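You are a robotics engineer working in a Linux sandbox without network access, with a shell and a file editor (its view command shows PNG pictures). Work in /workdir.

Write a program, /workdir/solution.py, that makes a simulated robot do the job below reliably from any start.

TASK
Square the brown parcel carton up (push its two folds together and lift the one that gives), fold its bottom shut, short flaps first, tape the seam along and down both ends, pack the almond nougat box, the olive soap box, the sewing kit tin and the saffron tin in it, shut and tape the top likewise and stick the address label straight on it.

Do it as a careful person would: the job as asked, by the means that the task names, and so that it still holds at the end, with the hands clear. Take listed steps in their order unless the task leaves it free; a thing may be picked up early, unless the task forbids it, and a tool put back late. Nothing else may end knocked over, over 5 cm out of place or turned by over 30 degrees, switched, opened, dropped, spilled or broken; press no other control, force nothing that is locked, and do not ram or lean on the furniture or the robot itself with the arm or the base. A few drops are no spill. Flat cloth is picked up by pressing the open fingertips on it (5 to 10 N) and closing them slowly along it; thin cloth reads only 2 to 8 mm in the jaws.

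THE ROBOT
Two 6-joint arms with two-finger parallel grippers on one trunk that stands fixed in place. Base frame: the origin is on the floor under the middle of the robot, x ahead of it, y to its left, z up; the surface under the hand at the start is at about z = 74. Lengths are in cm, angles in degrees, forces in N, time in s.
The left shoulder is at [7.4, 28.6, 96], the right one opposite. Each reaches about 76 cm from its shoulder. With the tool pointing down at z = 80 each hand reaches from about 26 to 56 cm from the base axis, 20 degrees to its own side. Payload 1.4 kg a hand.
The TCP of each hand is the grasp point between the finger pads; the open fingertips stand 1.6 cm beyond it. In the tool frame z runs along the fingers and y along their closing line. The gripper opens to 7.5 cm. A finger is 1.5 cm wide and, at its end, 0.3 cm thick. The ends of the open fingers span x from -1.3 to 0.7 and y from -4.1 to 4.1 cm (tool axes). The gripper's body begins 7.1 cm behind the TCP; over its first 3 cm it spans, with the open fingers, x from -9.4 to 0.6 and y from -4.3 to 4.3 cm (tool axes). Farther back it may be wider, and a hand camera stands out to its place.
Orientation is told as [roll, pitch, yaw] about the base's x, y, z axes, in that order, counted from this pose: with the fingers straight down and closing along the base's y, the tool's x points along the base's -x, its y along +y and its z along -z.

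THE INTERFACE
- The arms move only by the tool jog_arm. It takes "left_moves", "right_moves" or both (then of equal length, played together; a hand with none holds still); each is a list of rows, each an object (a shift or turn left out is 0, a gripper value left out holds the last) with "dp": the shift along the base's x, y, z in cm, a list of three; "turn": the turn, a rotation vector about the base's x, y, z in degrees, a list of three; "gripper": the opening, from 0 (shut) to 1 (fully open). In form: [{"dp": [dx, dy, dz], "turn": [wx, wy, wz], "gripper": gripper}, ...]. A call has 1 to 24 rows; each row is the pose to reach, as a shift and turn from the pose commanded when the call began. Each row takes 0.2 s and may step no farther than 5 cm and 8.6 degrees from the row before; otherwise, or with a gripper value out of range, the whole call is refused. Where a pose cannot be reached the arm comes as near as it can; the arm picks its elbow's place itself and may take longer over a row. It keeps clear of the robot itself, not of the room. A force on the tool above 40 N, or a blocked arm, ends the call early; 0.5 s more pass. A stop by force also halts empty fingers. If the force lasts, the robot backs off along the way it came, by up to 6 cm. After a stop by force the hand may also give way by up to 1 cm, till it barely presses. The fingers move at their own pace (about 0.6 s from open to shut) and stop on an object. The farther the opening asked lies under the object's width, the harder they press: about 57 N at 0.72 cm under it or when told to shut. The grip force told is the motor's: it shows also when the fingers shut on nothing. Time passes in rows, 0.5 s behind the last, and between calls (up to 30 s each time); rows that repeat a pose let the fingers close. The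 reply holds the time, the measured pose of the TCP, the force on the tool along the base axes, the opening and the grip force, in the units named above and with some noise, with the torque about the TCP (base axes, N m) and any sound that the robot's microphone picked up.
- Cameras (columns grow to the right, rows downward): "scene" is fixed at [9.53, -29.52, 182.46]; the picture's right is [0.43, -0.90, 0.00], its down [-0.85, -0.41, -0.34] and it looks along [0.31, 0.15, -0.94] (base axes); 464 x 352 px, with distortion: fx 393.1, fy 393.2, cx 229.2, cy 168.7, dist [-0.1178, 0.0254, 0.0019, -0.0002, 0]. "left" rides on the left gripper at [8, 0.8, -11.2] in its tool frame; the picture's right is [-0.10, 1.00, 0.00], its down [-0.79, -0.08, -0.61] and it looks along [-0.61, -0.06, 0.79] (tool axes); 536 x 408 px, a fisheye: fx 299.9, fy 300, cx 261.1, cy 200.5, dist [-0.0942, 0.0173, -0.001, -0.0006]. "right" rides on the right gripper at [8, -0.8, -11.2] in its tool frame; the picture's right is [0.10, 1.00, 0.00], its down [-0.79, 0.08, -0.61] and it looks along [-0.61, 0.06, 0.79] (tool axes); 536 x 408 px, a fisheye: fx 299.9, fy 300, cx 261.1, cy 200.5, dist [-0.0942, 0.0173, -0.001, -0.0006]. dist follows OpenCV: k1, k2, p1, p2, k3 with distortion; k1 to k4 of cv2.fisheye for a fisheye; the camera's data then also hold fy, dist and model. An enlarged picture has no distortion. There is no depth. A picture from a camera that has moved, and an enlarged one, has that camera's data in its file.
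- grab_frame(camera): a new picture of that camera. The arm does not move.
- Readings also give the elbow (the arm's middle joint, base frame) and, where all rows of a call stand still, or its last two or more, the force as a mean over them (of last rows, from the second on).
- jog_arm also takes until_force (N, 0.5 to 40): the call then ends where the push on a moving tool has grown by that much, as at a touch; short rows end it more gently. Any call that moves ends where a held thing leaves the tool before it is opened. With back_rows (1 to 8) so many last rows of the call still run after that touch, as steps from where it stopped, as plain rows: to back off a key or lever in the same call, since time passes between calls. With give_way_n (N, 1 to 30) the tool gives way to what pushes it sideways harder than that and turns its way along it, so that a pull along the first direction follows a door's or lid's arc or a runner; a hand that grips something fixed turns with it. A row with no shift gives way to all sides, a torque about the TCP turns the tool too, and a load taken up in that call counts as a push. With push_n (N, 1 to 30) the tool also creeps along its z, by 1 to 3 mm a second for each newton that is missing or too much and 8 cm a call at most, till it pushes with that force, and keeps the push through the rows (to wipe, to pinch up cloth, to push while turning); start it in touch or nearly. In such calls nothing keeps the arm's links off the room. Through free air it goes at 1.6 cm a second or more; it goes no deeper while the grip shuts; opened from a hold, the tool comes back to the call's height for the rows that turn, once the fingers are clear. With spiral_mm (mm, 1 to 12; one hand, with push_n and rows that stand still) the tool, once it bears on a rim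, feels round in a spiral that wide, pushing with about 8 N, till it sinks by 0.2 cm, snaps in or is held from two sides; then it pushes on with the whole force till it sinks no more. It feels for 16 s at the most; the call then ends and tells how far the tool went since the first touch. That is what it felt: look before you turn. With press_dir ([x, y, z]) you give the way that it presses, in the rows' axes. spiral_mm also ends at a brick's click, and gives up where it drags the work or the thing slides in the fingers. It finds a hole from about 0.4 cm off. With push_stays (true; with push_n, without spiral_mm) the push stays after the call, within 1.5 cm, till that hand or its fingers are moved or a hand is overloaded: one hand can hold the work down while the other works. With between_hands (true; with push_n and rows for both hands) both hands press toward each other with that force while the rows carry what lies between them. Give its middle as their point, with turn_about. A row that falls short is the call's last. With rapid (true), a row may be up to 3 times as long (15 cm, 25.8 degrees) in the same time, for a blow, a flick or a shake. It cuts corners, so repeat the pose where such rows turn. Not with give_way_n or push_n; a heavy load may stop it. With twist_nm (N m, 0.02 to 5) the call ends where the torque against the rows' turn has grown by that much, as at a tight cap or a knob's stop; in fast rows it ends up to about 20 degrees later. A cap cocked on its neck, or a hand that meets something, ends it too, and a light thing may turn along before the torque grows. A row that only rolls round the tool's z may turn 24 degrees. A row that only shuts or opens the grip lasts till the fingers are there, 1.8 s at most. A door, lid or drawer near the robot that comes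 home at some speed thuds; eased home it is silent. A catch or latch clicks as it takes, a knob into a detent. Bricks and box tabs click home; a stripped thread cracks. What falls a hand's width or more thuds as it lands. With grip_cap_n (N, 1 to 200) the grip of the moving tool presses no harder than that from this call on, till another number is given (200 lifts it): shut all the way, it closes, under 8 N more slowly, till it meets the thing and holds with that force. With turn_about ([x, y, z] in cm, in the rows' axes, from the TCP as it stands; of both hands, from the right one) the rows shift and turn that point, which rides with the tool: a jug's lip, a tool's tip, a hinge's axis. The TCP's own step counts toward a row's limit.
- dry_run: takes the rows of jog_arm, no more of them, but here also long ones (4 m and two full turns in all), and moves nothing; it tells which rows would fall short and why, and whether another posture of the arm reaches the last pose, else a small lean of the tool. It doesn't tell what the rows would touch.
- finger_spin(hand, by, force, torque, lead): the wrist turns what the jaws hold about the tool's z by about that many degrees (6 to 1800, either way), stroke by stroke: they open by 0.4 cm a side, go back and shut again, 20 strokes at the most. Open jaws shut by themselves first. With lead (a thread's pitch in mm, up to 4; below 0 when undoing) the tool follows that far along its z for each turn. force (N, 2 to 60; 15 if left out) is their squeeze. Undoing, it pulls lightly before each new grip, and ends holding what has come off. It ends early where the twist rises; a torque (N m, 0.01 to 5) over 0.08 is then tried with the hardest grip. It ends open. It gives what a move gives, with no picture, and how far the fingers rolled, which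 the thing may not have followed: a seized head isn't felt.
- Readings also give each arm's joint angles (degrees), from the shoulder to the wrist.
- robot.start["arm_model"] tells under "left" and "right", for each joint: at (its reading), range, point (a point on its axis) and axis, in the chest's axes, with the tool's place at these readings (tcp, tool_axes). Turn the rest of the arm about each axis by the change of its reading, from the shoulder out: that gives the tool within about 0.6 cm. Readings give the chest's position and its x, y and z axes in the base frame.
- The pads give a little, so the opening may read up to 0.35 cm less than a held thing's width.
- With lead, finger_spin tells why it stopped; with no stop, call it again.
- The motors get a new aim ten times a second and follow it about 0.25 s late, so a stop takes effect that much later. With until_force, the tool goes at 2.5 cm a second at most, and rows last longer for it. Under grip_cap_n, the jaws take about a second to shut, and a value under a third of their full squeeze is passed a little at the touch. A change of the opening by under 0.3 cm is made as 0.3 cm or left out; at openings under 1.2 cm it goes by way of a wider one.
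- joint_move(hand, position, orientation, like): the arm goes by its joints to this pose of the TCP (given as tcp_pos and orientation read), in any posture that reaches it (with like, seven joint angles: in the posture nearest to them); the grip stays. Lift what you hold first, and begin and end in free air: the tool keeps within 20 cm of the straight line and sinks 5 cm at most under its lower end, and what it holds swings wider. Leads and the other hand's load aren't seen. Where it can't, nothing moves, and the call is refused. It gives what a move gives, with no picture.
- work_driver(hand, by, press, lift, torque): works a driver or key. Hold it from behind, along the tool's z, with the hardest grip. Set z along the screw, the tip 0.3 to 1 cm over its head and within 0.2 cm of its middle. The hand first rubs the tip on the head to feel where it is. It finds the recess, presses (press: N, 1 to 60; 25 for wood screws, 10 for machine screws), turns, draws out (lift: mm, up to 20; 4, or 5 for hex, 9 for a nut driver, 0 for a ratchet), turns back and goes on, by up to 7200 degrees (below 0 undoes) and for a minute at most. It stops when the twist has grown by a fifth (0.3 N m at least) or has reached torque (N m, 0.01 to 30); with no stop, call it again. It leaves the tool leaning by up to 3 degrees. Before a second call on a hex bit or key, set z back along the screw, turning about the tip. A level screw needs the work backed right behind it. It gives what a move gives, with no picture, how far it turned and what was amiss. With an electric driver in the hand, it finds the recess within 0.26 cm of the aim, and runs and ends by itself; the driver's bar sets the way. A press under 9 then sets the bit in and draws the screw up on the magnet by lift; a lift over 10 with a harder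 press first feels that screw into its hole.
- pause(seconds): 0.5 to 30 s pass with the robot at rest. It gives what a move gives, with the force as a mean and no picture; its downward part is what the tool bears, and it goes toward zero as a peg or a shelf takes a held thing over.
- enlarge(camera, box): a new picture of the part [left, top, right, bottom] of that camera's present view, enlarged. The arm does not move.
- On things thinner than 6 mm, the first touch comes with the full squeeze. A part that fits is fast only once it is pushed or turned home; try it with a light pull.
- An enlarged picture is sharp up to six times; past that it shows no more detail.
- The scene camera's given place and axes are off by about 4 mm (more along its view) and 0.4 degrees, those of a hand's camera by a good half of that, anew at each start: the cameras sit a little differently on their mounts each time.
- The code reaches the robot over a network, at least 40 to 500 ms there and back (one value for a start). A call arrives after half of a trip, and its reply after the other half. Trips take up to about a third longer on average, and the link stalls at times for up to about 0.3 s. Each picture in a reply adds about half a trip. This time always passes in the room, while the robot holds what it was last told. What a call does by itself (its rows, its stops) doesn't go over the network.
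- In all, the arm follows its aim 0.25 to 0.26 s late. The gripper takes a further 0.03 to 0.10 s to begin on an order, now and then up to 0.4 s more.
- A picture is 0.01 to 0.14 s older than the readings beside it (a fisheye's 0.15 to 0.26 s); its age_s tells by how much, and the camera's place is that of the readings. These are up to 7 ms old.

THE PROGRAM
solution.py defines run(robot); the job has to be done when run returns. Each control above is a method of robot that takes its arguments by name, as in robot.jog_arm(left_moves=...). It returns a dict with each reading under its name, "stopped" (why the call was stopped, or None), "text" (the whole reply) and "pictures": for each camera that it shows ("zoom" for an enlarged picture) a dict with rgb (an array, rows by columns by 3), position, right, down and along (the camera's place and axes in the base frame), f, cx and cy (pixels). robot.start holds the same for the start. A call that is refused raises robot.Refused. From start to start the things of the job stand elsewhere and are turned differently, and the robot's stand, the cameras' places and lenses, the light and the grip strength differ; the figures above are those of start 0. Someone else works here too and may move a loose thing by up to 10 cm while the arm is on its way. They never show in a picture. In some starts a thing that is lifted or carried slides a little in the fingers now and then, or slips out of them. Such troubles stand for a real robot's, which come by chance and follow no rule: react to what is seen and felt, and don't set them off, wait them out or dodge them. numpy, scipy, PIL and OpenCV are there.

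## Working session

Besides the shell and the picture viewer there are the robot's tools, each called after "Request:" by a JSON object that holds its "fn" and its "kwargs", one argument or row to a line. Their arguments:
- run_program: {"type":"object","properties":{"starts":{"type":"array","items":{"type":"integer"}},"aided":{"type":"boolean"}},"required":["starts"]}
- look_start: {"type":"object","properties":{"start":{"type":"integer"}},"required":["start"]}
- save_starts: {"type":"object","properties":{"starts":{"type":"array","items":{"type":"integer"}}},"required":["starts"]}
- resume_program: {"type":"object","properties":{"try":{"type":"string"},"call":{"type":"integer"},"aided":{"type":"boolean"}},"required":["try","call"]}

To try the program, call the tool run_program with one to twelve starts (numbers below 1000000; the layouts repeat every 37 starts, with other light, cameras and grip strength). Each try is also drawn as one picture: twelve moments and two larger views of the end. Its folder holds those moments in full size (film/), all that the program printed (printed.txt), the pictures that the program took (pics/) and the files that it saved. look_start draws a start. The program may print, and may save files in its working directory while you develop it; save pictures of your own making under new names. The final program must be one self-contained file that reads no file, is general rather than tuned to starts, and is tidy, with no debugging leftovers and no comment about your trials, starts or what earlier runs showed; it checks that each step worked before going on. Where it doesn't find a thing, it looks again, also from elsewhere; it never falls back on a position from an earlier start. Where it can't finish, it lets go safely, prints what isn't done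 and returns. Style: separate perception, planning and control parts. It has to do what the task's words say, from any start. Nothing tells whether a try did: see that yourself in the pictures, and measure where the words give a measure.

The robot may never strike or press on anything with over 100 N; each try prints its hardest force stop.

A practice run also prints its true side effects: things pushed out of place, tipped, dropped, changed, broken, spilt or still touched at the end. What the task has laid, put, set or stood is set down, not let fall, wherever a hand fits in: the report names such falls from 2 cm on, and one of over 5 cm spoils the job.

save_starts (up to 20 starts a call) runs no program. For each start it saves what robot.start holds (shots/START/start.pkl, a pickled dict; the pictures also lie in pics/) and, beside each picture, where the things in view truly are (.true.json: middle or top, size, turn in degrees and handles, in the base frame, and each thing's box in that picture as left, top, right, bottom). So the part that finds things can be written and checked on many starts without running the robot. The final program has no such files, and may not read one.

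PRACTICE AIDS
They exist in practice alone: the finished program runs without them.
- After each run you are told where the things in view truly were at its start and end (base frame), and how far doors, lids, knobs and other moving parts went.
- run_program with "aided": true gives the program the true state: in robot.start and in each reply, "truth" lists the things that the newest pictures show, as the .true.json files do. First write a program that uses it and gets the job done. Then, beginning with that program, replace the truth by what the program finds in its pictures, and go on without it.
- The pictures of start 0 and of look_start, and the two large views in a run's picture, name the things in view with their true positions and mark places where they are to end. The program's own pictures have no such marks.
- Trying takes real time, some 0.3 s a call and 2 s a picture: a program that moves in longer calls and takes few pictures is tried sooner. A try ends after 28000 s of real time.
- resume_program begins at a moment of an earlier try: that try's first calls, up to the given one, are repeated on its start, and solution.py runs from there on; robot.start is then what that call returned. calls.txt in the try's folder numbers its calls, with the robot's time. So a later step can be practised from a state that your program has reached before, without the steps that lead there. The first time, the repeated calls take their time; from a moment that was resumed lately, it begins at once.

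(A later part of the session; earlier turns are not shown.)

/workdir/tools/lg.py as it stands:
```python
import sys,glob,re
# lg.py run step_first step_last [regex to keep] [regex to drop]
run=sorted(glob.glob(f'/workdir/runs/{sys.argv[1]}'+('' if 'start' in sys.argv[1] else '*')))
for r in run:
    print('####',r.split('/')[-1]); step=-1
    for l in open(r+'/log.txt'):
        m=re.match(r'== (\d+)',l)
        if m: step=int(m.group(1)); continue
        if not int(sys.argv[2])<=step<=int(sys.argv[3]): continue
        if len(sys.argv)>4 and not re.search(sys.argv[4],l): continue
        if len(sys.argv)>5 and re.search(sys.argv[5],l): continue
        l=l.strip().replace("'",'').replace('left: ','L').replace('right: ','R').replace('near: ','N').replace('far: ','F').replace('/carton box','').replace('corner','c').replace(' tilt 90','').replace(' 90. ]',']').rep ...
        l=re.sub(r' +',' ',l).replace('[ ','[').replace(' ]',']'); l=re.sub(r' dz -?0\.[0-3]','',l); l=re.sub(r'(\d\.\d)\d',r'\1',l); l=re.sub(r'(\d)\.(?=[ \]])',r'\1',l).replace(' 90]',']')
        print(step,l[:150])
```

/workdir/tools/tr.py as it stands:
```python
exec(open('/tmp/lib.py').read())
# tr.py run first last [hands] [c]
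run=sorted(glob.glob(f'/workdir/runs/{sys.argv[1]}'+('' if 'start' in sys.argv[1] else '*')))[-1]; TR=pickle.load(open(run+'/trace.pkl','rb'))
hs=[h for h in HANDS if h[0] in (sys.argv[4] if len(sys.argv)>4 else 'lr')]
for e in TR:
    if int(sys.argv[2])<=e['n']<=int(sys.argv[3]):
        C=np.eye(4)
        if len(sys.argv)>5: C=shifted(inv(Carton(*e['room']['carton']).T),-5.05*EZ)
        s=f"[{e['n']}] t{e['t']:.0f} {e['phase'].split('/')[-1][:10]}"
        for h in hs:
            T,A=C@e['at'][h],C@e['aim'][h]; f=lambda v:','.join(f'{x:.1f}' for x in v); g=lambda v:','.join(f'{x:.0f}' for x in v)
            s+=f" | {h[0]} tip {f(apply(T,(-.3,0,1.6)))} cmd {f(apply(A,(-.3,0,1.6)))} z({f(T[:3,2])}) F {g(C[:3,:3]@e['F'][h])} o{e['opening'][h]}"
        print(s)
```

View /workdir/v/m.png

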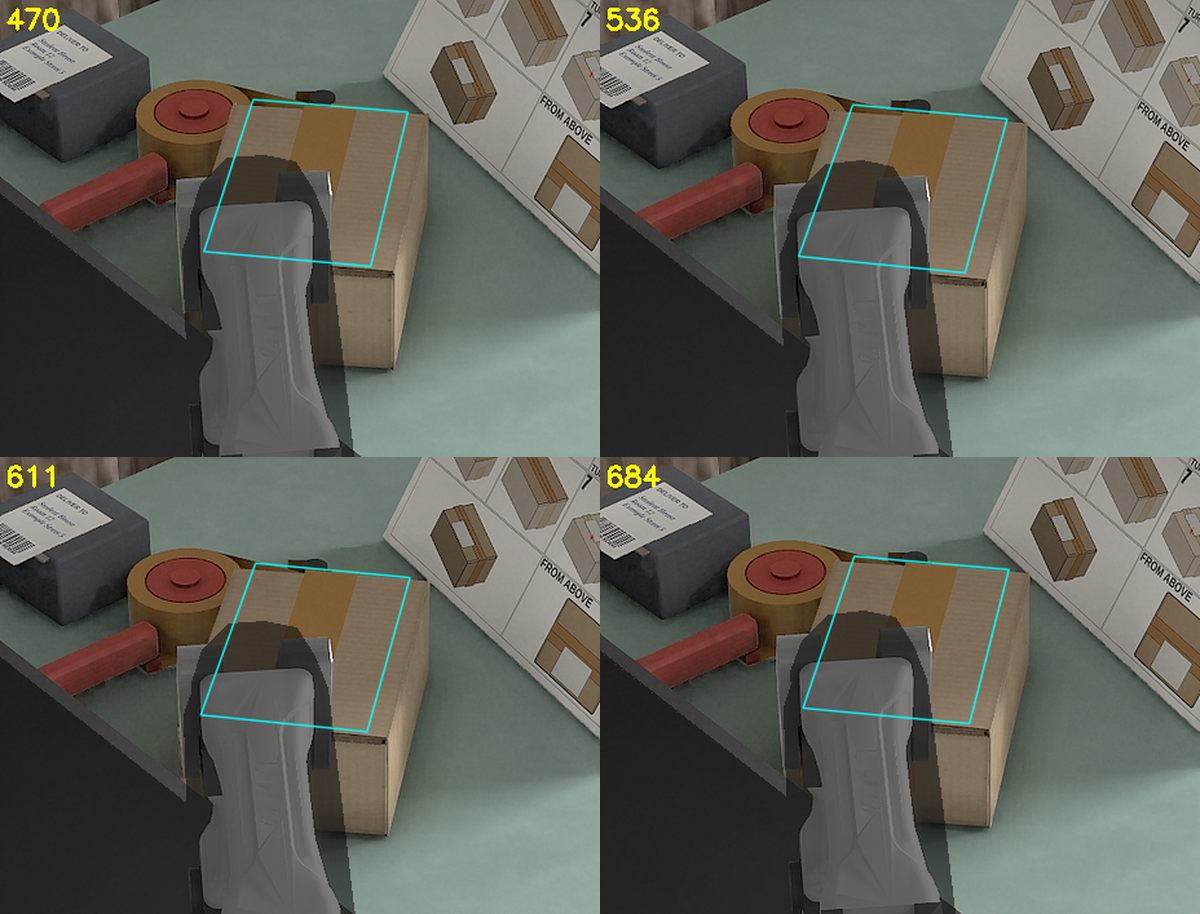

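```bash
cd /workdir && export OMP_NUM_THREADS=1 OPENBLAS_NUM_THREADS=1; python3 tools/tr.py 144_start47 160 168 l | cut -c1-150; python3 tools/tr.py 144_start66 159 168 l | cut -c1-150; python3 tools/lg.py 144 1 10 'gun_grip|find gun|close_look gun' | grep -v ' [234][0-9]\.[0-9] true' | cut -c1-110; python3 tools/tr.py 144_start59 236 241 lr | cut -c1-200;
```

```text
[161] t503 pick | l tip 31.5,30.8,75.5 cmd 31.5,30.8,75.3 z(0.0,0.0,-1.0) F -0,0,1 o5.54
[163] t508 pick | l tip 31.4,30.8,75.3 cmd 31.5,30.8,75.3 z(0.0,0.0,-1.0) F -2,-0,1 o2.21
[164] t512 take_gun | l tip 38.0,30.6,96.6 cmd 39.9,30.8,98.8 z(0.4,-0.0,-0.9) F -1,0,-4 o2.19
[166] t520 take_gun | l tip 56.2,31.0,111.1 cmd 55.5,31.0,115.7 z(1.0,-0.0,0.3) F 0,0,-2 o2.21
[167] t522 take_gun | l tip 56.3,30.9,111.0 cmd 55.5,31.0,115.7 z(1.0,-0.0,0.3) F -0,0,-4 o2.18
[160] t492 pick | l tip 35.5,16.3,75.5 cmd 35.4,16.3,75.3 z(0.0,-0.0,-1.0) F 0,0,1 o5.5
[162] t497 pick | l tip 35.4,16.3,75.3 cmd 35.4,16.3,75.3 z(0.0,-0.0,-1.0) F -0,1,0 o2.19
[163] t500 take_gun | l tip 37.2,16.2,87.7 cmd 37.2,16.2,87.7 z(0.1,-0.0,-1.0) F 0,-0,-0 o0.0
[165] t509 take_gun | l tip 53.8,16.5,121.0 cmd 54.0,16.6,121.2 z(0.8,-0.0,0.6) F -2,1,0 o0.0
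[166] t510 take_gun | l tip 53.8,16.5,121.0 cmd 54.0,16.6,121.2 z(0.8,-0.0,0.6) F -2,-1,-0 o0.0
[168] t519 travel | l tip 35.6,16.2,82.5 cmd 35.4,16.3,82.3 z(0.0,0.0,-1.0) F 1,-0,-0 o5.54
#### 144_start47
3 [160] close_look gun [41.9,32.3] -2 err [0.1,0.1,0.0] -2
3 [162] close_look gun [42.4,32.4] -0 err [0.6,0.2,0.0] 0
3 [168] gun_grip [-10.1,-1.3,0.2] -5.0 true [-9.7,-1.5,-0.1] -3.9 roller err [-0.6,0.1,-0.5]
3 [177] gun_grip [-10.1,-1.3,0.2] -2.9 true [-10.3,-1.2,-0.2] -4.0 roller err [0.2,0.1,0.0]
3 [222] find gun [41.7,32.2] -3 err [0.6,0.2,0.0] -1
10 [370] close_look gun [41.2,32.1] -3 err [0.1,0.1,0.0] -1
10 [372] close_look gun [41.3,32.0] -3 err [0.2,0.0,0.0] -1
10 [378] gun_grip [-9.9,-1.3,0.2] -4.6 true [-9.7,-1.4,-0.1] -3.6 roller err [-0.6,0.2,-0.5]
10 [387] gun_grip [-10.0,-1.3,0.2] -2.7 true [-10.1,-1.0,-0.3] -3.8 roller err [0.3,0.2,-0.1]
10 [431] find gun [42.3,32.3] -3 err [0.5,0.2,0.0] -1
#### 144_start49
1 [61] close_look gun [44.9,21.1] -3 err [0.0,0.2,0.0] -1
1 [63] close_look gun [44.6,21.7] -0 err [-0.3,0.8,0.0] 2
1 [68] close_look gun [44.8,22.4] -3 err [-0.1,0.5,0.0] 0
#### 144_start59
3 [169] close_look gun [36.4,21.6] 1 err [0.1,-0.0,0.0] 0
3 [171] close_look gun [37.0,22.0] 3 err [0.7,0.4,0.0] 2
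3 [177] gun_grip [-9.9,-1.3,0.2] -10.3 true [-10.0,-1.4,0.1] -10.1 roller err [-0.2,-0.2,0.0]
3 [187] gun_grip [-10.0,-1.3,0.2] -8.9 true [-10.3,-1.4,-0.3] -10.1 roller err [0.2,0.2,0.1]
3 [234] find gun [35.5,21.3] 1 err [-0.2,-0.3,0.0] 1
10 [414] close_look gun [35.8,21.5] -0 err [0.1,-0.1,0.0] -0
10 [416] close_look gun [35.9,21.8] 0 err [0.2,0.2,0.0] 0
10 [422] gun_grip [-9.8,-1.3,0.2] -11.4 true [-10.0,-1.5,-0.2] -11.4 roller err [-0.4,-0.0,0.0]
10 [432] gun_grip [-9.9,-1.3,0.2] -9.4 true [-10.1,-1.4,-0.5] -11.3 roller err [0.2,0.1,0.1]
10 [471] find gun [37.3,21.4] 0 err [0.2,-0.3,0.0] 0
10 [481] close_look gun [37.3,21.7] -1 err [0.2,-0.0,0.0] -1
10 [483] close_look gun [37.8,22.1] 1 err [0.7,0.4,0.0] 1
10 [489] gun_grip [-9.6,-1.3,0.2] -9.3 true [-9.9,-1.4,-0.2] -10.9 roller err [0.2,-0.2,0.3]
10 [499] gun_grip [-9.9,-1.3,0.2] -9.4 true [-10.1,-1.3,-0.6] -11.6 roller err [0.2,0.0,0.2]
10 [537] find gun [36.8,21.1] 0 err [0.1,-0.3,0.0] 0
10 [554] close_look gun [36.6,21.4] -1 err [-0.1,-0.0,0.0] -1
10 [556] close_look gun [37.0,21.5] -1 err [0.3,0.1,0.0] -1
10 [562] gun_grip [-10.2,-1.3,0.2] -12.4 true [-10.3,-1.4,-0.1] -12.2 roller err [-0.4,-0.1,0.1]
10 [572] gun_grip [-10.2,-1.3,0.2] -10.4 true [-10.4,-1.4,-0.5] -12.4 roller err [0.3,0.0,0.1]
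10 [612] find gun [36.1,21.3] 0 err [0.1,-0.2,0.0] 1
10 [629] close_look gun [36.1,21.5] -1 err [0.1,0.0,0.0] 0
10 [631] close_look gun [36.2,21.7] -1 err [0.2,0.2,0.0] 0
10 [637] gun_grip [-10.2,-1.3,0.2] -14.2 true [-10.4,-1.5,-0.2] -14.3 roller err [-0.4,-0.1,0.1]
10 [647] gun_grip [-10.3,-1.3,0.2] -12.1 true [-10.6,-1.3,-0.6] -14.1 roller err [0.1,-0.0,0.4]
10 [685] find gun [36.3,21.6] 0 err [0.2,-0.2,0.0] 1
#### 144_start66
1 [59] close_look gun [45.7,15.9] -2 err [0.1,-0.1,0.0] -0
1 [61] close_look gun [45.7,16.1] -1 err [0.1,0.1,0.0] 0
1 [66] close_look gun [46.0,17.8] -3 err [0.2,0.1,0.0] -1
3 [159] close_look gun [45.9,17.5] -3 err [0.1,-0.2,0.0] -1
3 [161] close_look gun [46.0,17.8] -2 err [0.2,0.1,0.0] 0
3 [169] close_look gun [43.9,16.1] -4 err [0.2,-0.0,0.0] -1
3 [171] close_look gun [43.9,16.1] -3 err [0.2,-0.0,0.0] -0
3 [173] close_look gun [43.9,16.4] -2 err [0.2,0.3,0.0] 1
3 [179] gun_grip [-9.4,-1.3,0.2] -5.6 true [-9.0,-1.4,-0.1] -2.3 roller err [-1.3,0.0,-1.0]
3 [188] gun_grip [-8.9,-1.3,0.2] -0.5 true [-9.3,-1.3,-0.4] -2.2 roller err [0.3,0.1,0.2]
3 [231] find gun [46.6,17.4] -2 err [0.3,-0.2,0.0] 1
10 [374] close_look gun [46.4,17.4] -3 err [0.1,-0.2,0.0] -0
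10 [376] close_look gun [46.5,17.7] -3 err [0.2,0.1,0.0] 0
10 [382] gun_grip [-9.6,-1.3,0.2] -11.9 true [-9.1,-1.3,-0.1] -8.7 roller err [-1.4,-0.1,-0.9]
10 [391] gun_grip [-9.2,-1.3,0.2] -6.8 true [-9.5,-1.3,-0.4] -8.9 roller err [0.3,-0.1,0.2]
10 [434] find gun [46.6,17.1] -4 err [0.3,-0.2,0.0] 0
[237] t726 travel | l tip 46.4,14.0,87.7 cmd 46.4,14.2,87.7 z(-0.1,-0.8,-0.6) F -3,-1,0 o0.0 | r tip 24.1,-8.0,88.0 cmd 24.1,-8.0,87.8 z(0.7,0.3,-0.6) F 0,0,2 o0.0
[238] t730 swing_over | l tip 44.7,11.9,88.0 cmd 44.7,11.9,88.0 z(-0.1,-0.8,-0.6) F -1,1,-0 o0.0 | r tip 25.8,-5.9,89.0 cmd 25.8,-5.9,89.0 z(0.7,0.3,-0.7) F -0,0,-0 o0.0
[239] t736 swing_over | l tip 45.6,8.6,96.1 cmd 42.1,5.1,97.6 z(-0.0,-0.9,-0.5) F 9,14,-0 o0.0 | r tip 35.3,-13.5,94.0 cmd 37.1,-10.0,100.6 z(0.6,0.4,-0.7) F -9,-13,-3 o0.0
[240] t738 swing_over | l tip 44.9,9.1,88.6 cmd 42.0,5.2,90.3 z(-0.0,-0.8,-0.5) F 4,16,-0 o0.0 | r tip 38.6,-14.5,89.9 cmd 37.6,-9.8,94.0 z(0.7,0.4,-0.6) F -4,-16,1 o0.0
[241] t741 swing_over | l tip 46.4,11.7,88.4 cmd 47.1,12.1,87.8 z(-0.0,-0.8,-0.5) F -3,-1,0 o0.0 | r tip 36.0,-16.4,89.1 cmd 35.0,-17.0,88.0 z(0.7,0.4,-0.6) F 2,1,-1 o0.0
```

```bash
cd /workdir && sed -n '/^def fold_top/,/^# ---/p' prog/g_job.py; grep -n "eyes.carton(\|self.carton(" prog/*.py | grep -v "carton()" ; grep -n "def rep_carton" -A4 dev/log.py | cut -c1-330; tail -40 dev/log.py | cut -c1-200 | grep -n "def run" -A30
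```

```text
def fold_top(arms, eyes):
    """The goods keep the left short flap from being folded over, so a finger holds it under the long ones."""
    room = arms.room
    eyes.carton()
    folding = start_short_flaps(arms, eyes)
    folding.bend(20, 110)
    folding.bend(120, 140, ["right"])
    arms.wait(10)
    folding.let_go(SHORT_REST, ["right"])
    style = plan_holding(room, TWISTED)
    for side in ("far", "near"):
        arms.move({"left": [holding(room.carton, style, 7)]}, step=1.2, turn=4.0)
        eyes.carton("right")
        twist_in(arms, eyes, "right", side, TWISTED)
    free = shifted(holding(room.carton, style), 2 * EZ)
    arms.move({"left": [free, shifted(free, 4 * EZ + 3 * room.carton.outward("left"))]}, step=2)
    room.carton.upper["left"] = 90
    eyes.carton()
    fold_long_flaps(arms, eyes)


# --------------------------------------------------------------------------------------
prog/f_eyes.py:178:        self.carton(*hands, loose=sides)
prog/g_job.py:272:        eyes.carton(hand)
prog/g_job.py:317:        eyes.carton("right")
125:def rep_carton(a, e, before, result, *hands):
126-    new, old = a.room.carton, Carton(*before['room']['carton'])
127-    place, w, up, low, tilt, dz = true_carton(a.truth(), new)
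128-    return f'{phase().split("/")[0]} {r1(new.place)} moved {r1((new.place - old.place)[:3])} err {r1((new.place - place)[:3])} corner {90 - new.skew:.0f}/{w} tilt {tilt} dz {dz} {up} {low if new.lower else ""}'
129-def rep_grip(a, e, before, g, *args):
22:def run(robot):
23-    arms = Arms(robot, Room()); eyes = Eyes(arms); first, last = 0, globals().get('LAST', 99); snaps = {}
24-    R = globals().get('RESUME')
25-    if R:
26-        first, arms.n, arms.aim, arms.rests = R['step'], R['n'], R['aim'], R['rests']; set_room(arms.room, R['room']); eyes.__dict__.update(R['eyes']); BIAS.update(R['bias'])
27-    try:
28-        for i, (what, step) in list(enumerate(STEPS))[first:last + 1]:
29-            snaps[i] = dict(step=i, n=arms.n, aim=dict(arms.aim), rests=dict(arms.rests), room=room_state(arms.room), eyes={k: v for k, v in eyes.__dict__.items() if k in ('mounts', 'greys')}, bias=di
30-            pickle.dump(snaps, open('snaps.pkl', 'wb'))
31-            log(f'== {i} {what} [{arms.n}] t{arms.state["time_s"]:.0f}')
32-            step(arms, eyes); arms.dump()
33-        i += 1
34-        snaps[i] = dict(step=i, n=arms.n, aim=dict(arms.aim), rests=dict(arms.rests), room=room_state(arms.room), eyes={k: v for k, v in eyes.__dict__.items() if k in ('mounts', 'greys')}, bias=dict(B
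35-        pickle.dump(snaps, open('snaps.pkl', 'wb'))
36-        log(f'== done [{arms.n}] t{arms.state["time_s"]:.0f}')
37-    except Exception as e:
38-        log('FAILED', arms.n, repr(e), ' < '.join(f'{f.name}:{f.lineno}' for f in traceback.extract_tb(e.__traceback__)[::-1])); print('FAILED', what, repr(e))
39-        if isinstance(e, (Failure, robot.Refused)) and globals().get('LETGO'): let_go(arms, eyes)
40-    arms.dump()
```

```bash
cd /workdir && ls prog && wc -l prog/* && cat prog/f_eyes.py
```

```text
a_geom.py
b_things.py
bounds
c_see.py
d_plan.py
d_strokes.py
e_control.py
f_eyes.py
g_job.py
h_main.py
    219 prog/a_geom.py
    134 prog/b_things.py
      0 prog/bounds
    549 prog/c_see.py
    192 prog/d_plan.py
    534 prog/d_strokes.py
    173 prog/e_control.py
    252 prog/f_eyes.py
    681 prog/g_job.py
     28 prog/h_main.py
   2762 totalwc: prog/bounds: Is a directory
```

```bash
cd /workdir && sed -n '/^def find_carton/,/^def /p' prog/c_see.py; grep -n "^def \|^class " prog/c_see.py
```

```text
def find_carton(camera, carton, loose=()):
    """The carton as this camera shows it, the share of it in sight, and how well that stands out.

    The loose flaps may stand at any angle, the others near the angles that they are thought to have."""
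    tilt, z = carton.place[3], carton.T[2, 3]
    expected = vec(*carton.place[:3], 0, *carton.upper.values())
    costs = vec(0, 0, 0, 0.4, *(0.02 if side in loose else 0.3 for side in SIDES))

    def shape(values):
        return carton_faces(values, tilt, carton.lower)

    def scoring(plan, sharpness):
        evidence = [card_evidence(plan)]
        return lambda values: plan.score(shape(values), evidence, sharpness) - costs @ np.abs(values - expected)

    plan = Plan(camera, pose(carton.T[:3, 3]), 45, 0.8)
    values = locate(plan, shape, expected, range(-84, 85, 7), card_evidence(plan), 3.0)
    skewing = 0.0 if carton.lower else 2.0
    values = climb(scoring(plan, 0), values, (1, 1, 3, 2 * skewing, 0, 0, 0, 0), 2)
    plan = plan_around(camera, shape(values), z, 0.2, 5)
    score = scoring(plan, 0.7)
    values = climb(score, values, (0.5, 0.5, 1.5, skewing, 6, 6, 6, 6), 2)
    for k in (4 + list(SIDES).index(side) for side in loose):
        values = max((np.r_[values[:k], angle, values[k + 1:]] for angle in (values[k], *range(-8, 111, 4))), key=score)
    values = climb(score, values, (0.4, 0.4, 1.2, skewing, 4, 4, 4, 4), 3)
    found = Carton((*values[:3], tilt), dict(zip(SIDES, np.round(values[4:]).astype(int))), carton.lower, values[3])
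    return found, *plan.match(shape(values), card_evidence(plan))


def tape_on(camera, frame, length, pieces):
7:class Camera:
72:def tint(rgb):
84:def grey_of(camera):
96:class Plan:
171:def climb(score, values, steps, rounds):
187:def home_in(score, spreads, rounds=16, count=90):
198:def locate(plan, shape, values, turns, evidence, cost):
209:def plan_around(camera, parts, z, cell, spare=3.0):
223:def rectangle(width, length, z=0.0):
227:def box_faces(width, length, height):
232:def prism(outline, low, high):
236:def disc(middle, radius):
254:def thing_evidence(plan, name):
266:def seek_thing(camera, name, near, reach, cost=0.0):
277:def fit_thing(camera, name, near, focus=None):
293:def lightness(camera, name, T):
302:def spot_thing(camera, name, near, reach, cost=0.0, doubt=0.0):
312:def find_clutter(camera, known):
322:def steepest(plan, axis, width):
332:def find_bounds(camera, beside):
351:def outline_marks(camera, flat, reach):
375:def misses(marks, camera):
382:def best_fit(errors, spreads, values):
392:def nudge(values):
396:def calibrate_scene(camera, flat):
406:def anchored(hand, values):
412:def calibrate_arms(views, flat):
443:def carton_faces(values, tilt, lower):
455:def card_evidence(plan):
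461:def find_carton(camera, carton, loose=()):
490:def tape_on(camera, frame, length, pieces):
513:def find_gun(camera, tool, grip, spreads, height=None):
536:def find_held_label(camera, near):
```

```bash
cd /workdir && cat prog/f_eyes.py; sed -n '/^def tape_on/,/^def /p' prog/c_see.py
```

```text
# ======================================================================================
# Looking: which pictures are taken, and what the room's record learns from them
# ======================================================================================

# The hand that handles each thing, the middle of the part of the table where it is sought, and that part's reach
HAUNTS = {"gun": ("left", (50, 27), (18, 16)), "label": ("left", (48, 45), (18, 14)), "flat": ("right", (42, -8), (16, 22)),
          **dict.fromkeys(GOODS, ("right", (46, -35), (28, 28)))}


class Eyes:
    """Takes pictures and keeps the room's record in step with what they show."""

    def __init__(self, arms):
        self.arms, self.room = arms, arms.room
        self.greys, self.mounts = {}, dict.fromkeys(("scene", *HANDS), pose())
        self.scene = self.look("scene")

    def prepared(self, camera, name):
        if name in HANDS:
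            camera.T = self.arms.at(name) @ inv(self.arms.reading(name)) @ camera.T @ self.mounts[name]
        else:
            camera.T = self.mounts[name] @ camera.T
        if name not in self.greys:
            self.greys[name] = grey_of(camera)
        camera.grey = self.greys[name]
        camera.hide(TRUNK)
        for hand in HANDS:
            camera.hide(limbs(hand, self.arms.at(hand), self.arms.opening(hand))[:3 if hand == name else None])
        return camera

    def look(self, name):
        return self.prepared(self.arms.look(name), name)

    def zoom(self, points, spare):
        """An enlarged scene picture of these points and of so many pixels around them."""
        pixels, size = self.scene.project(points), vec(*self.scene.rgb.shape[1::-1])
        box = *np.clip(pixels.min(axis=0) - spare, 0, size - 40), *np.clip(pixels.max(axis=0) + spare, 40, size)
        return self.prepared(self.arms.enlarge("scene", box), "scene")

    def look_at(self, hand, target, distance, *view):
        self.arms.travel({hand: plan_viewing(self.room, hand, target, distance, *view)}, grip={hand: 7.5})
        return self.look(hand)

    def note(self, name, T):
        if T is not None:
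            self.room.put(name, T)
        return T

    # The things on the table

    def haunt(self, name):
        _, middle, reach = HAUNTS[name]
        if name == "label" and "gun" in self.room.poses:
            middle, reach = self.room.poses["gun"][:2, 3] + (-2, 16), (14, 8)
        return level(*middle, TABLE, 0), reach

    def find(self, name, camera=None):
        """Seek a thing with the scene camera and, failing that, with a hand's camera from several places."""
        hand, (near, reach) = HAUNTS[name][0], self.haunt(name)
        camera = camera or self.zoom(apply(near, rectangle(*2 * vec(*reach) + np.abs(LOOKS[name].parts).max())), 8)
        found = spot_thing(camera, name, near, reach)
        if found is not None:
            return self.note(name, found)
        for shift in ((0, 0), *CORNERS / 2):
            target = near[:3, 3] + (*np.multiply(shift, reach), 3)
            found = spot_thing(self.look_at(hand, target, 30), name, pose(target), (14, 14))
            if found is not None:
                return self.note(name, found)
        raise Failure(f"the {name} is nowhere to be seen")

    def bounds(self, camera):
        room = self.room
        beside = room.poses["gun"][1, 3] if "gun" in room.poses else 22
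        room.near_edge, foot, end = find_bounds(camera, beside)
        room.things["leaflet"] = leaflet_blocks(foot, end)
        room.things["wall"] = [span((-40, beside + 25, 60), (120, 100, 170))]

    def survey(self):
        """Find the bounds of the workplace and all the things, from behind arms that hide as little as may be."""
        arms, room = self.arms, self.room
        for name in ("gun", "label"):
            self.note(name, spot_thing(self.scene, name, *self.haunt(name)))
        self.bounds(self.scene)
        arms.rests = {hand: plan_rest(room, hand, self.scene.T[:3, 3]) for hand in HANDS}
        arms.park()
        self.find("flat")
        self.calibrate()
        whole = self.look("scene")
        self.find("gun")
        self.bounds(whole)
        self.find("label")
        self.goods(GOODS)

    def goods(self, names):
        """Find these goods, and whatever else stands among them."""
        near, reach = self.haunt(NOUGAT)
        camera = self.zoom(apply(near, rectangle(*2 * vec(*reach))), 8)
        for name in names:
            self.find(name, camera)
        known = [apply(T, LOOKS[name].parts) for name, T in self.room.poses.items() if name in (*GOODS, "flat") and name in self.room.things]
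        self.room.things["clutter"] = find_clutter(camera, np.vstack(known))

    def calibrate(self):
        """Learn how the arms and the cameras are off, from many views of the flat carton while it lies still."""
        arms, room = self.arms, self.room
        for attempt in range(3):
            flat, views = self.flat(), []
            for hand in HANDS:
                for T in plan_inspection(room, hand, arms.body(other(hand)).at(arms.at(other(hand)))):
                    with contextlib.suppress(Failure):
                        arms.travel({hand: T}, grip={hand: 0})
                    arms.wait(0.5)
                    camera = self.look(hand)
                    views.append((hand, arms.reading(hand), camera))
                arms.park()
            if np.less(apart(flat, self.flat()), (0.5, 1.5)).all():
                biases, mounts, flat, errors = calibrate_arms(views, flat)
                if len(errors) > 300 and np.median(errors) < 0.25:
                    break
        else:
            raise Failure("the cameras do not agree on where the flat carton lies")
        self.mounts = dict(mounts, scene=calibrate_scene(self.zoom(apply(flat, LOOKS["flat"].parts[0]), 20), flat))
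        arms.allow_for(biases)
        room.put("flat", flat)

    def flat(self):
        near = self.room.poses["flat"]
        found = spot_thing(self.zoom(apply(near, LOOKS["flat"].parts[0]), 35), "flat", near, (14, 14), 0.5)
        if found is None:
            self.arms.park()
            return self.find("flat")
        return self.note("flat", found)

    def flat_stays(self):
        """Whether what the arms leave in sight of the flat carton is still where it was."""
        near = self.room.poses["flat"]
        camera = self.zoom(apply(near, LOOKS["flat"].parts[0]), 35)
        seen, share, contrast = fit_thing(camera, "flat", seek_thing(camera, "flat", near, (14, 14), 0.5))
        if share < 0.2 or (contrast > 0.4 and np.less(apart(near, seen), (1.0, 3)).all()):
            return True
        self.arms.park()
        return np.less(apart(near, self.flat()), (1.0, 3)).all()

    def shows(self, name):
        """Whether the scene camera still shows a thing where it was."""
        near = self.room.poses[name]
        return spot_thing(self.zoom(apply(near, rectangle(24, 24)), 4), name, near, (4, 4)) is not None

    def close_look(self, hand, name):
        """The pose of a thing near where it was, as this hand's camera shows it; None if it does not."""
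        part = "handle" if name == "gun" else name
        return self.note(name, spot_thing(self.look(hand), part, self.room.poses[name], (12, 12), 0.3, 0.15))

    # The carton

    def carton(self, *hands, loose=()):
        """Park the hands (both, if none is named) and find the carton. The angles of loose flaps are taken as seen.

        Where it stands out poorly from what is behind it, two pictures have to agree."""
        self.arms.park(*hands)
        old, places = self.room.carton, []
        for attempt in range(4):
            camera = (self.zoom(outline(old)[:, :3], (14, 60)[attempt]) if attempt < 2 else
                      self.look_at("right", old.T[:3, 3], 38, (65, 45)[attempt - 2]))
            found, share, contrast = find_carton(camera, old, loose)
            agrees = any(np.less(apart(found.T, T), (1.0, 4)).all() for T in places)
            if share > 0.4 and contrast > (0.35 if agrees else 0.55):
                self.room.carton = Carton(found.place, {**old.upper, **{side: found.upper[side] for side in loose}}, old.lower, found.skew)
                self.arms.park(*hands)
                return camera
            places.append(found.T)
        raise Failure("the carton is not to be seen as it should be")

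    def flaps_stay(self, sides, usual, *hands):
        """Whether these flaps stay folded in about as far as creased ones usually do."""
        self.carton(*hands, loose=sides)
        upper = self.room.carton.upper
        upper.update({side: usual for side in sides if upper[side] > usual - 17})
        return all(upper[side] == usual for side in sides)

    def bottom_up(self, camera):
        """Whether the carton that was to be laid on its side still shows its tape on top."""
        standing = find_carton(camera, Carton((*self.room.carton.place[:3], 90), 90))[0]
        if np.sum(tape_on(camera, standing.T @ level(0, 0, TOP + CARD, 90), 20, 10) > 0.1) > 4:
            self.room.carton = Carton(standing.place, 90)
            return True
        return False

    def taped(self):
        """Whether tape lies all along the seam and down both ends."""
        camera, carton = self.carton(), self.room.carton
        seam = tape_on(camera, carton.T @ level(0, 0, TOP + CARD, 90), LONG - 1.2, 18)
        if len(seam) and np.any(seam < np.maximum(0.6 * ndimage.median_filter(seam, 7, mode="mirror"), 0.05)):
            return False
        walls = {hand: carton.flap_frame(hand, 0) @ pose((CARD / 2, 0, -2.1), rot(EY, 90)) for hand in HANDS}
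        self.arms.travel({hand: plan_viewing(self.room, hand, wall[:3, 3], 24, 40, yaw_of(-wall[:3, 2])) for hand, wall in walls.items()},
                         grip=dict.fromkeys(HANDS, 7.5))
        return all(np.all(tape_on(self.look(hand), wall, 2.6, 1) > 0.02) for hand, wall in walls.items())

    def packed(self, name):
        """Whether the right hand's camera shows this good in the carton."""
        plan = Plan(self.look("right"), self.room.carton.T, (SHORT / 2, LONG / 2), 0.2)
        return np.sum(plan.evidence(**LOOKS[name].colours) > 0.6) * plan.cell ** 2 > 2

    def astray(self, name):
        """Whether the scene camera shows this good on the table."""
        self.arms.park()
        near, reach = level(44, -15, TABLE, 0), (30, 48)
        camera = self.zoom(apply(near, rectangle(*2 * vec(*reach))), 4)
        camera.hide([corner_balls(*block) for thing in ("gun", *GOODS) for block in self.room.things.get(thing, ())])
        found = spot_thing(camera, name, near, reach)
        if found is None or (np.abs(apply(inv(self.room.carton.T), found[:3, 3])[:2]) < (SHORT / 2, LONG / 2)).all():
            return False
        self.room.put(name, found)
        return True

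    # Things in the left hand

    def gun_grip(self, grip, swing):
        """How the gun hangs in the fingers, if it may have slid in this grip and swung by about so many degrees."""
        tool = self.arms.at("left")
        gun, _, contrast = find_gun(self.look("left"), tool, grip, vec(1.5, 0.1, 0.1 + swing / 30, 1, swing, 1))
        seen = inv(gun) @ tool
        return pose((seen[0, 3], *grip[1:3, 3]), rot(EY, rotvec(seen[:3, :3])[1])) if contrast > 0.25 else grip

    def gun_hangs(self, grip):
        """Whether the left hand's camera or the scene camera shows the gun hanging in this grip."""
        contrast = find_gun(self.look("left"), self.arms.at("left"), grip, vec(0.5, 0.1, 0.1, 1, 2, 1))[2]
        return contrast > 0.52 or self.sight_roller(grip, 5) is not None

    def sight_roller(self, grip, swing, height=None):
        """Where the scene camera sees the gun's roller; None if the gun is not well in sight."""
        tool = self.arms.at("left")
        camera = self.zoom(apply(tool @ inv(grip), HELD_GUN.reshape(-1, 3)), 22)
        gun, share, contrast = find_gun(camera, tool, grip, vec(0.3, 0.5, 0.4, 1.5, swing, 2), height)
        return apply(gun, ROLLER) if share > 0.25 and contrast > 0.25 else None

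    def held_label(self, near):
        """The motion from this level pose to the label's in the hand; None if it is not in sight."""
        motion, share, contrast = find_held_label(self.zoom(apply(near, rectangle(22, 22, -3)), 6), near)
        return motion if share > 0.5 and contrast > 0.45 else None

    def stuck_label(self, place):
        """The label's pose on the parcel, near this one; None if no camera shows it there."""
        for attempt in range(2):
            camera = self.look_at("right", place[:3, 3], 28) if attempt else self.zoom(outline(self.room.carton)[:, :3], 14)
            seen, share, contrast = fit_thing(camera, "stuck", place)
            if share > 0.5 and contrast > 0.45 and apart(place, seen)[0] < 3.5:
                return seen
        return None
def tape_on(camera, frame, length, pieces):
    """For each piece in sight along a frame's x axis, by how much a band as wide as tape stands out from both its flanks.

    It is more orange than they are or, where it gleams, lighter."""
    plan = Plan(camera, frame, (length / 2, 7), 0.2)
    layers = plan.tints @ unit(np.subtract(*PALETTE["orange"], *PALETTE["card"])), np.log(plan.light + 4)
    return vec(*(max(across[k + 9:k + 29].mean() - max(across[k:k + 5].mean(), across[k + 33:k + 38].mean())
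                     for across in (layer[rows].mean(axis=0) for layer in layers) for k in range(len(across) - 37))
                 for rows in np.array_split(np.arange(len(plan.light)), pieces) if plan.seen[rows, 12:-12].all()))


# --------------------------------------------------------------------------------------
# Things in the hand
# --------------------------------------------------------------------------------------

RED_PART, TAPE_PART = dict(red=1.5, orange=-0.5), dict(orange=1.5, yellow=0.5, card=-0.4, red=-0.5)
STEEL_PART = dict(table=0.0, grey=0.0, card=0.0, blue=0.0, green=0.0, orange=-0.5)
HELD_GUN = np.array([*GUN_PARTS, prism([(8.5, 3.3), (13.0, -5.7)], -2.4, 2.4), prism(disc(ROLLER, ROLLER_RADIUS), -2.4, 2.4),
                     prism(disc(ROLL, 3.7), 2.4, 2.5), prism(disc(ROLL, 3.7), -2.5, -2.4),
                     prism([(-3.7, -3.2), (-3.7, 2.2), (6.3, 2.2), (14.8, -4.4), (13.8, -5.6)], -2.9, -2.6)])
HELD_COLOURS = (RED_PART, TAPE_PART, TAPE_PART, dict(TAPE_PART, grey=-0.3), RED_PART, RED_PART, STEEL_PART)


def find_gun(camera, tool, grip, spreads, height=None):
```

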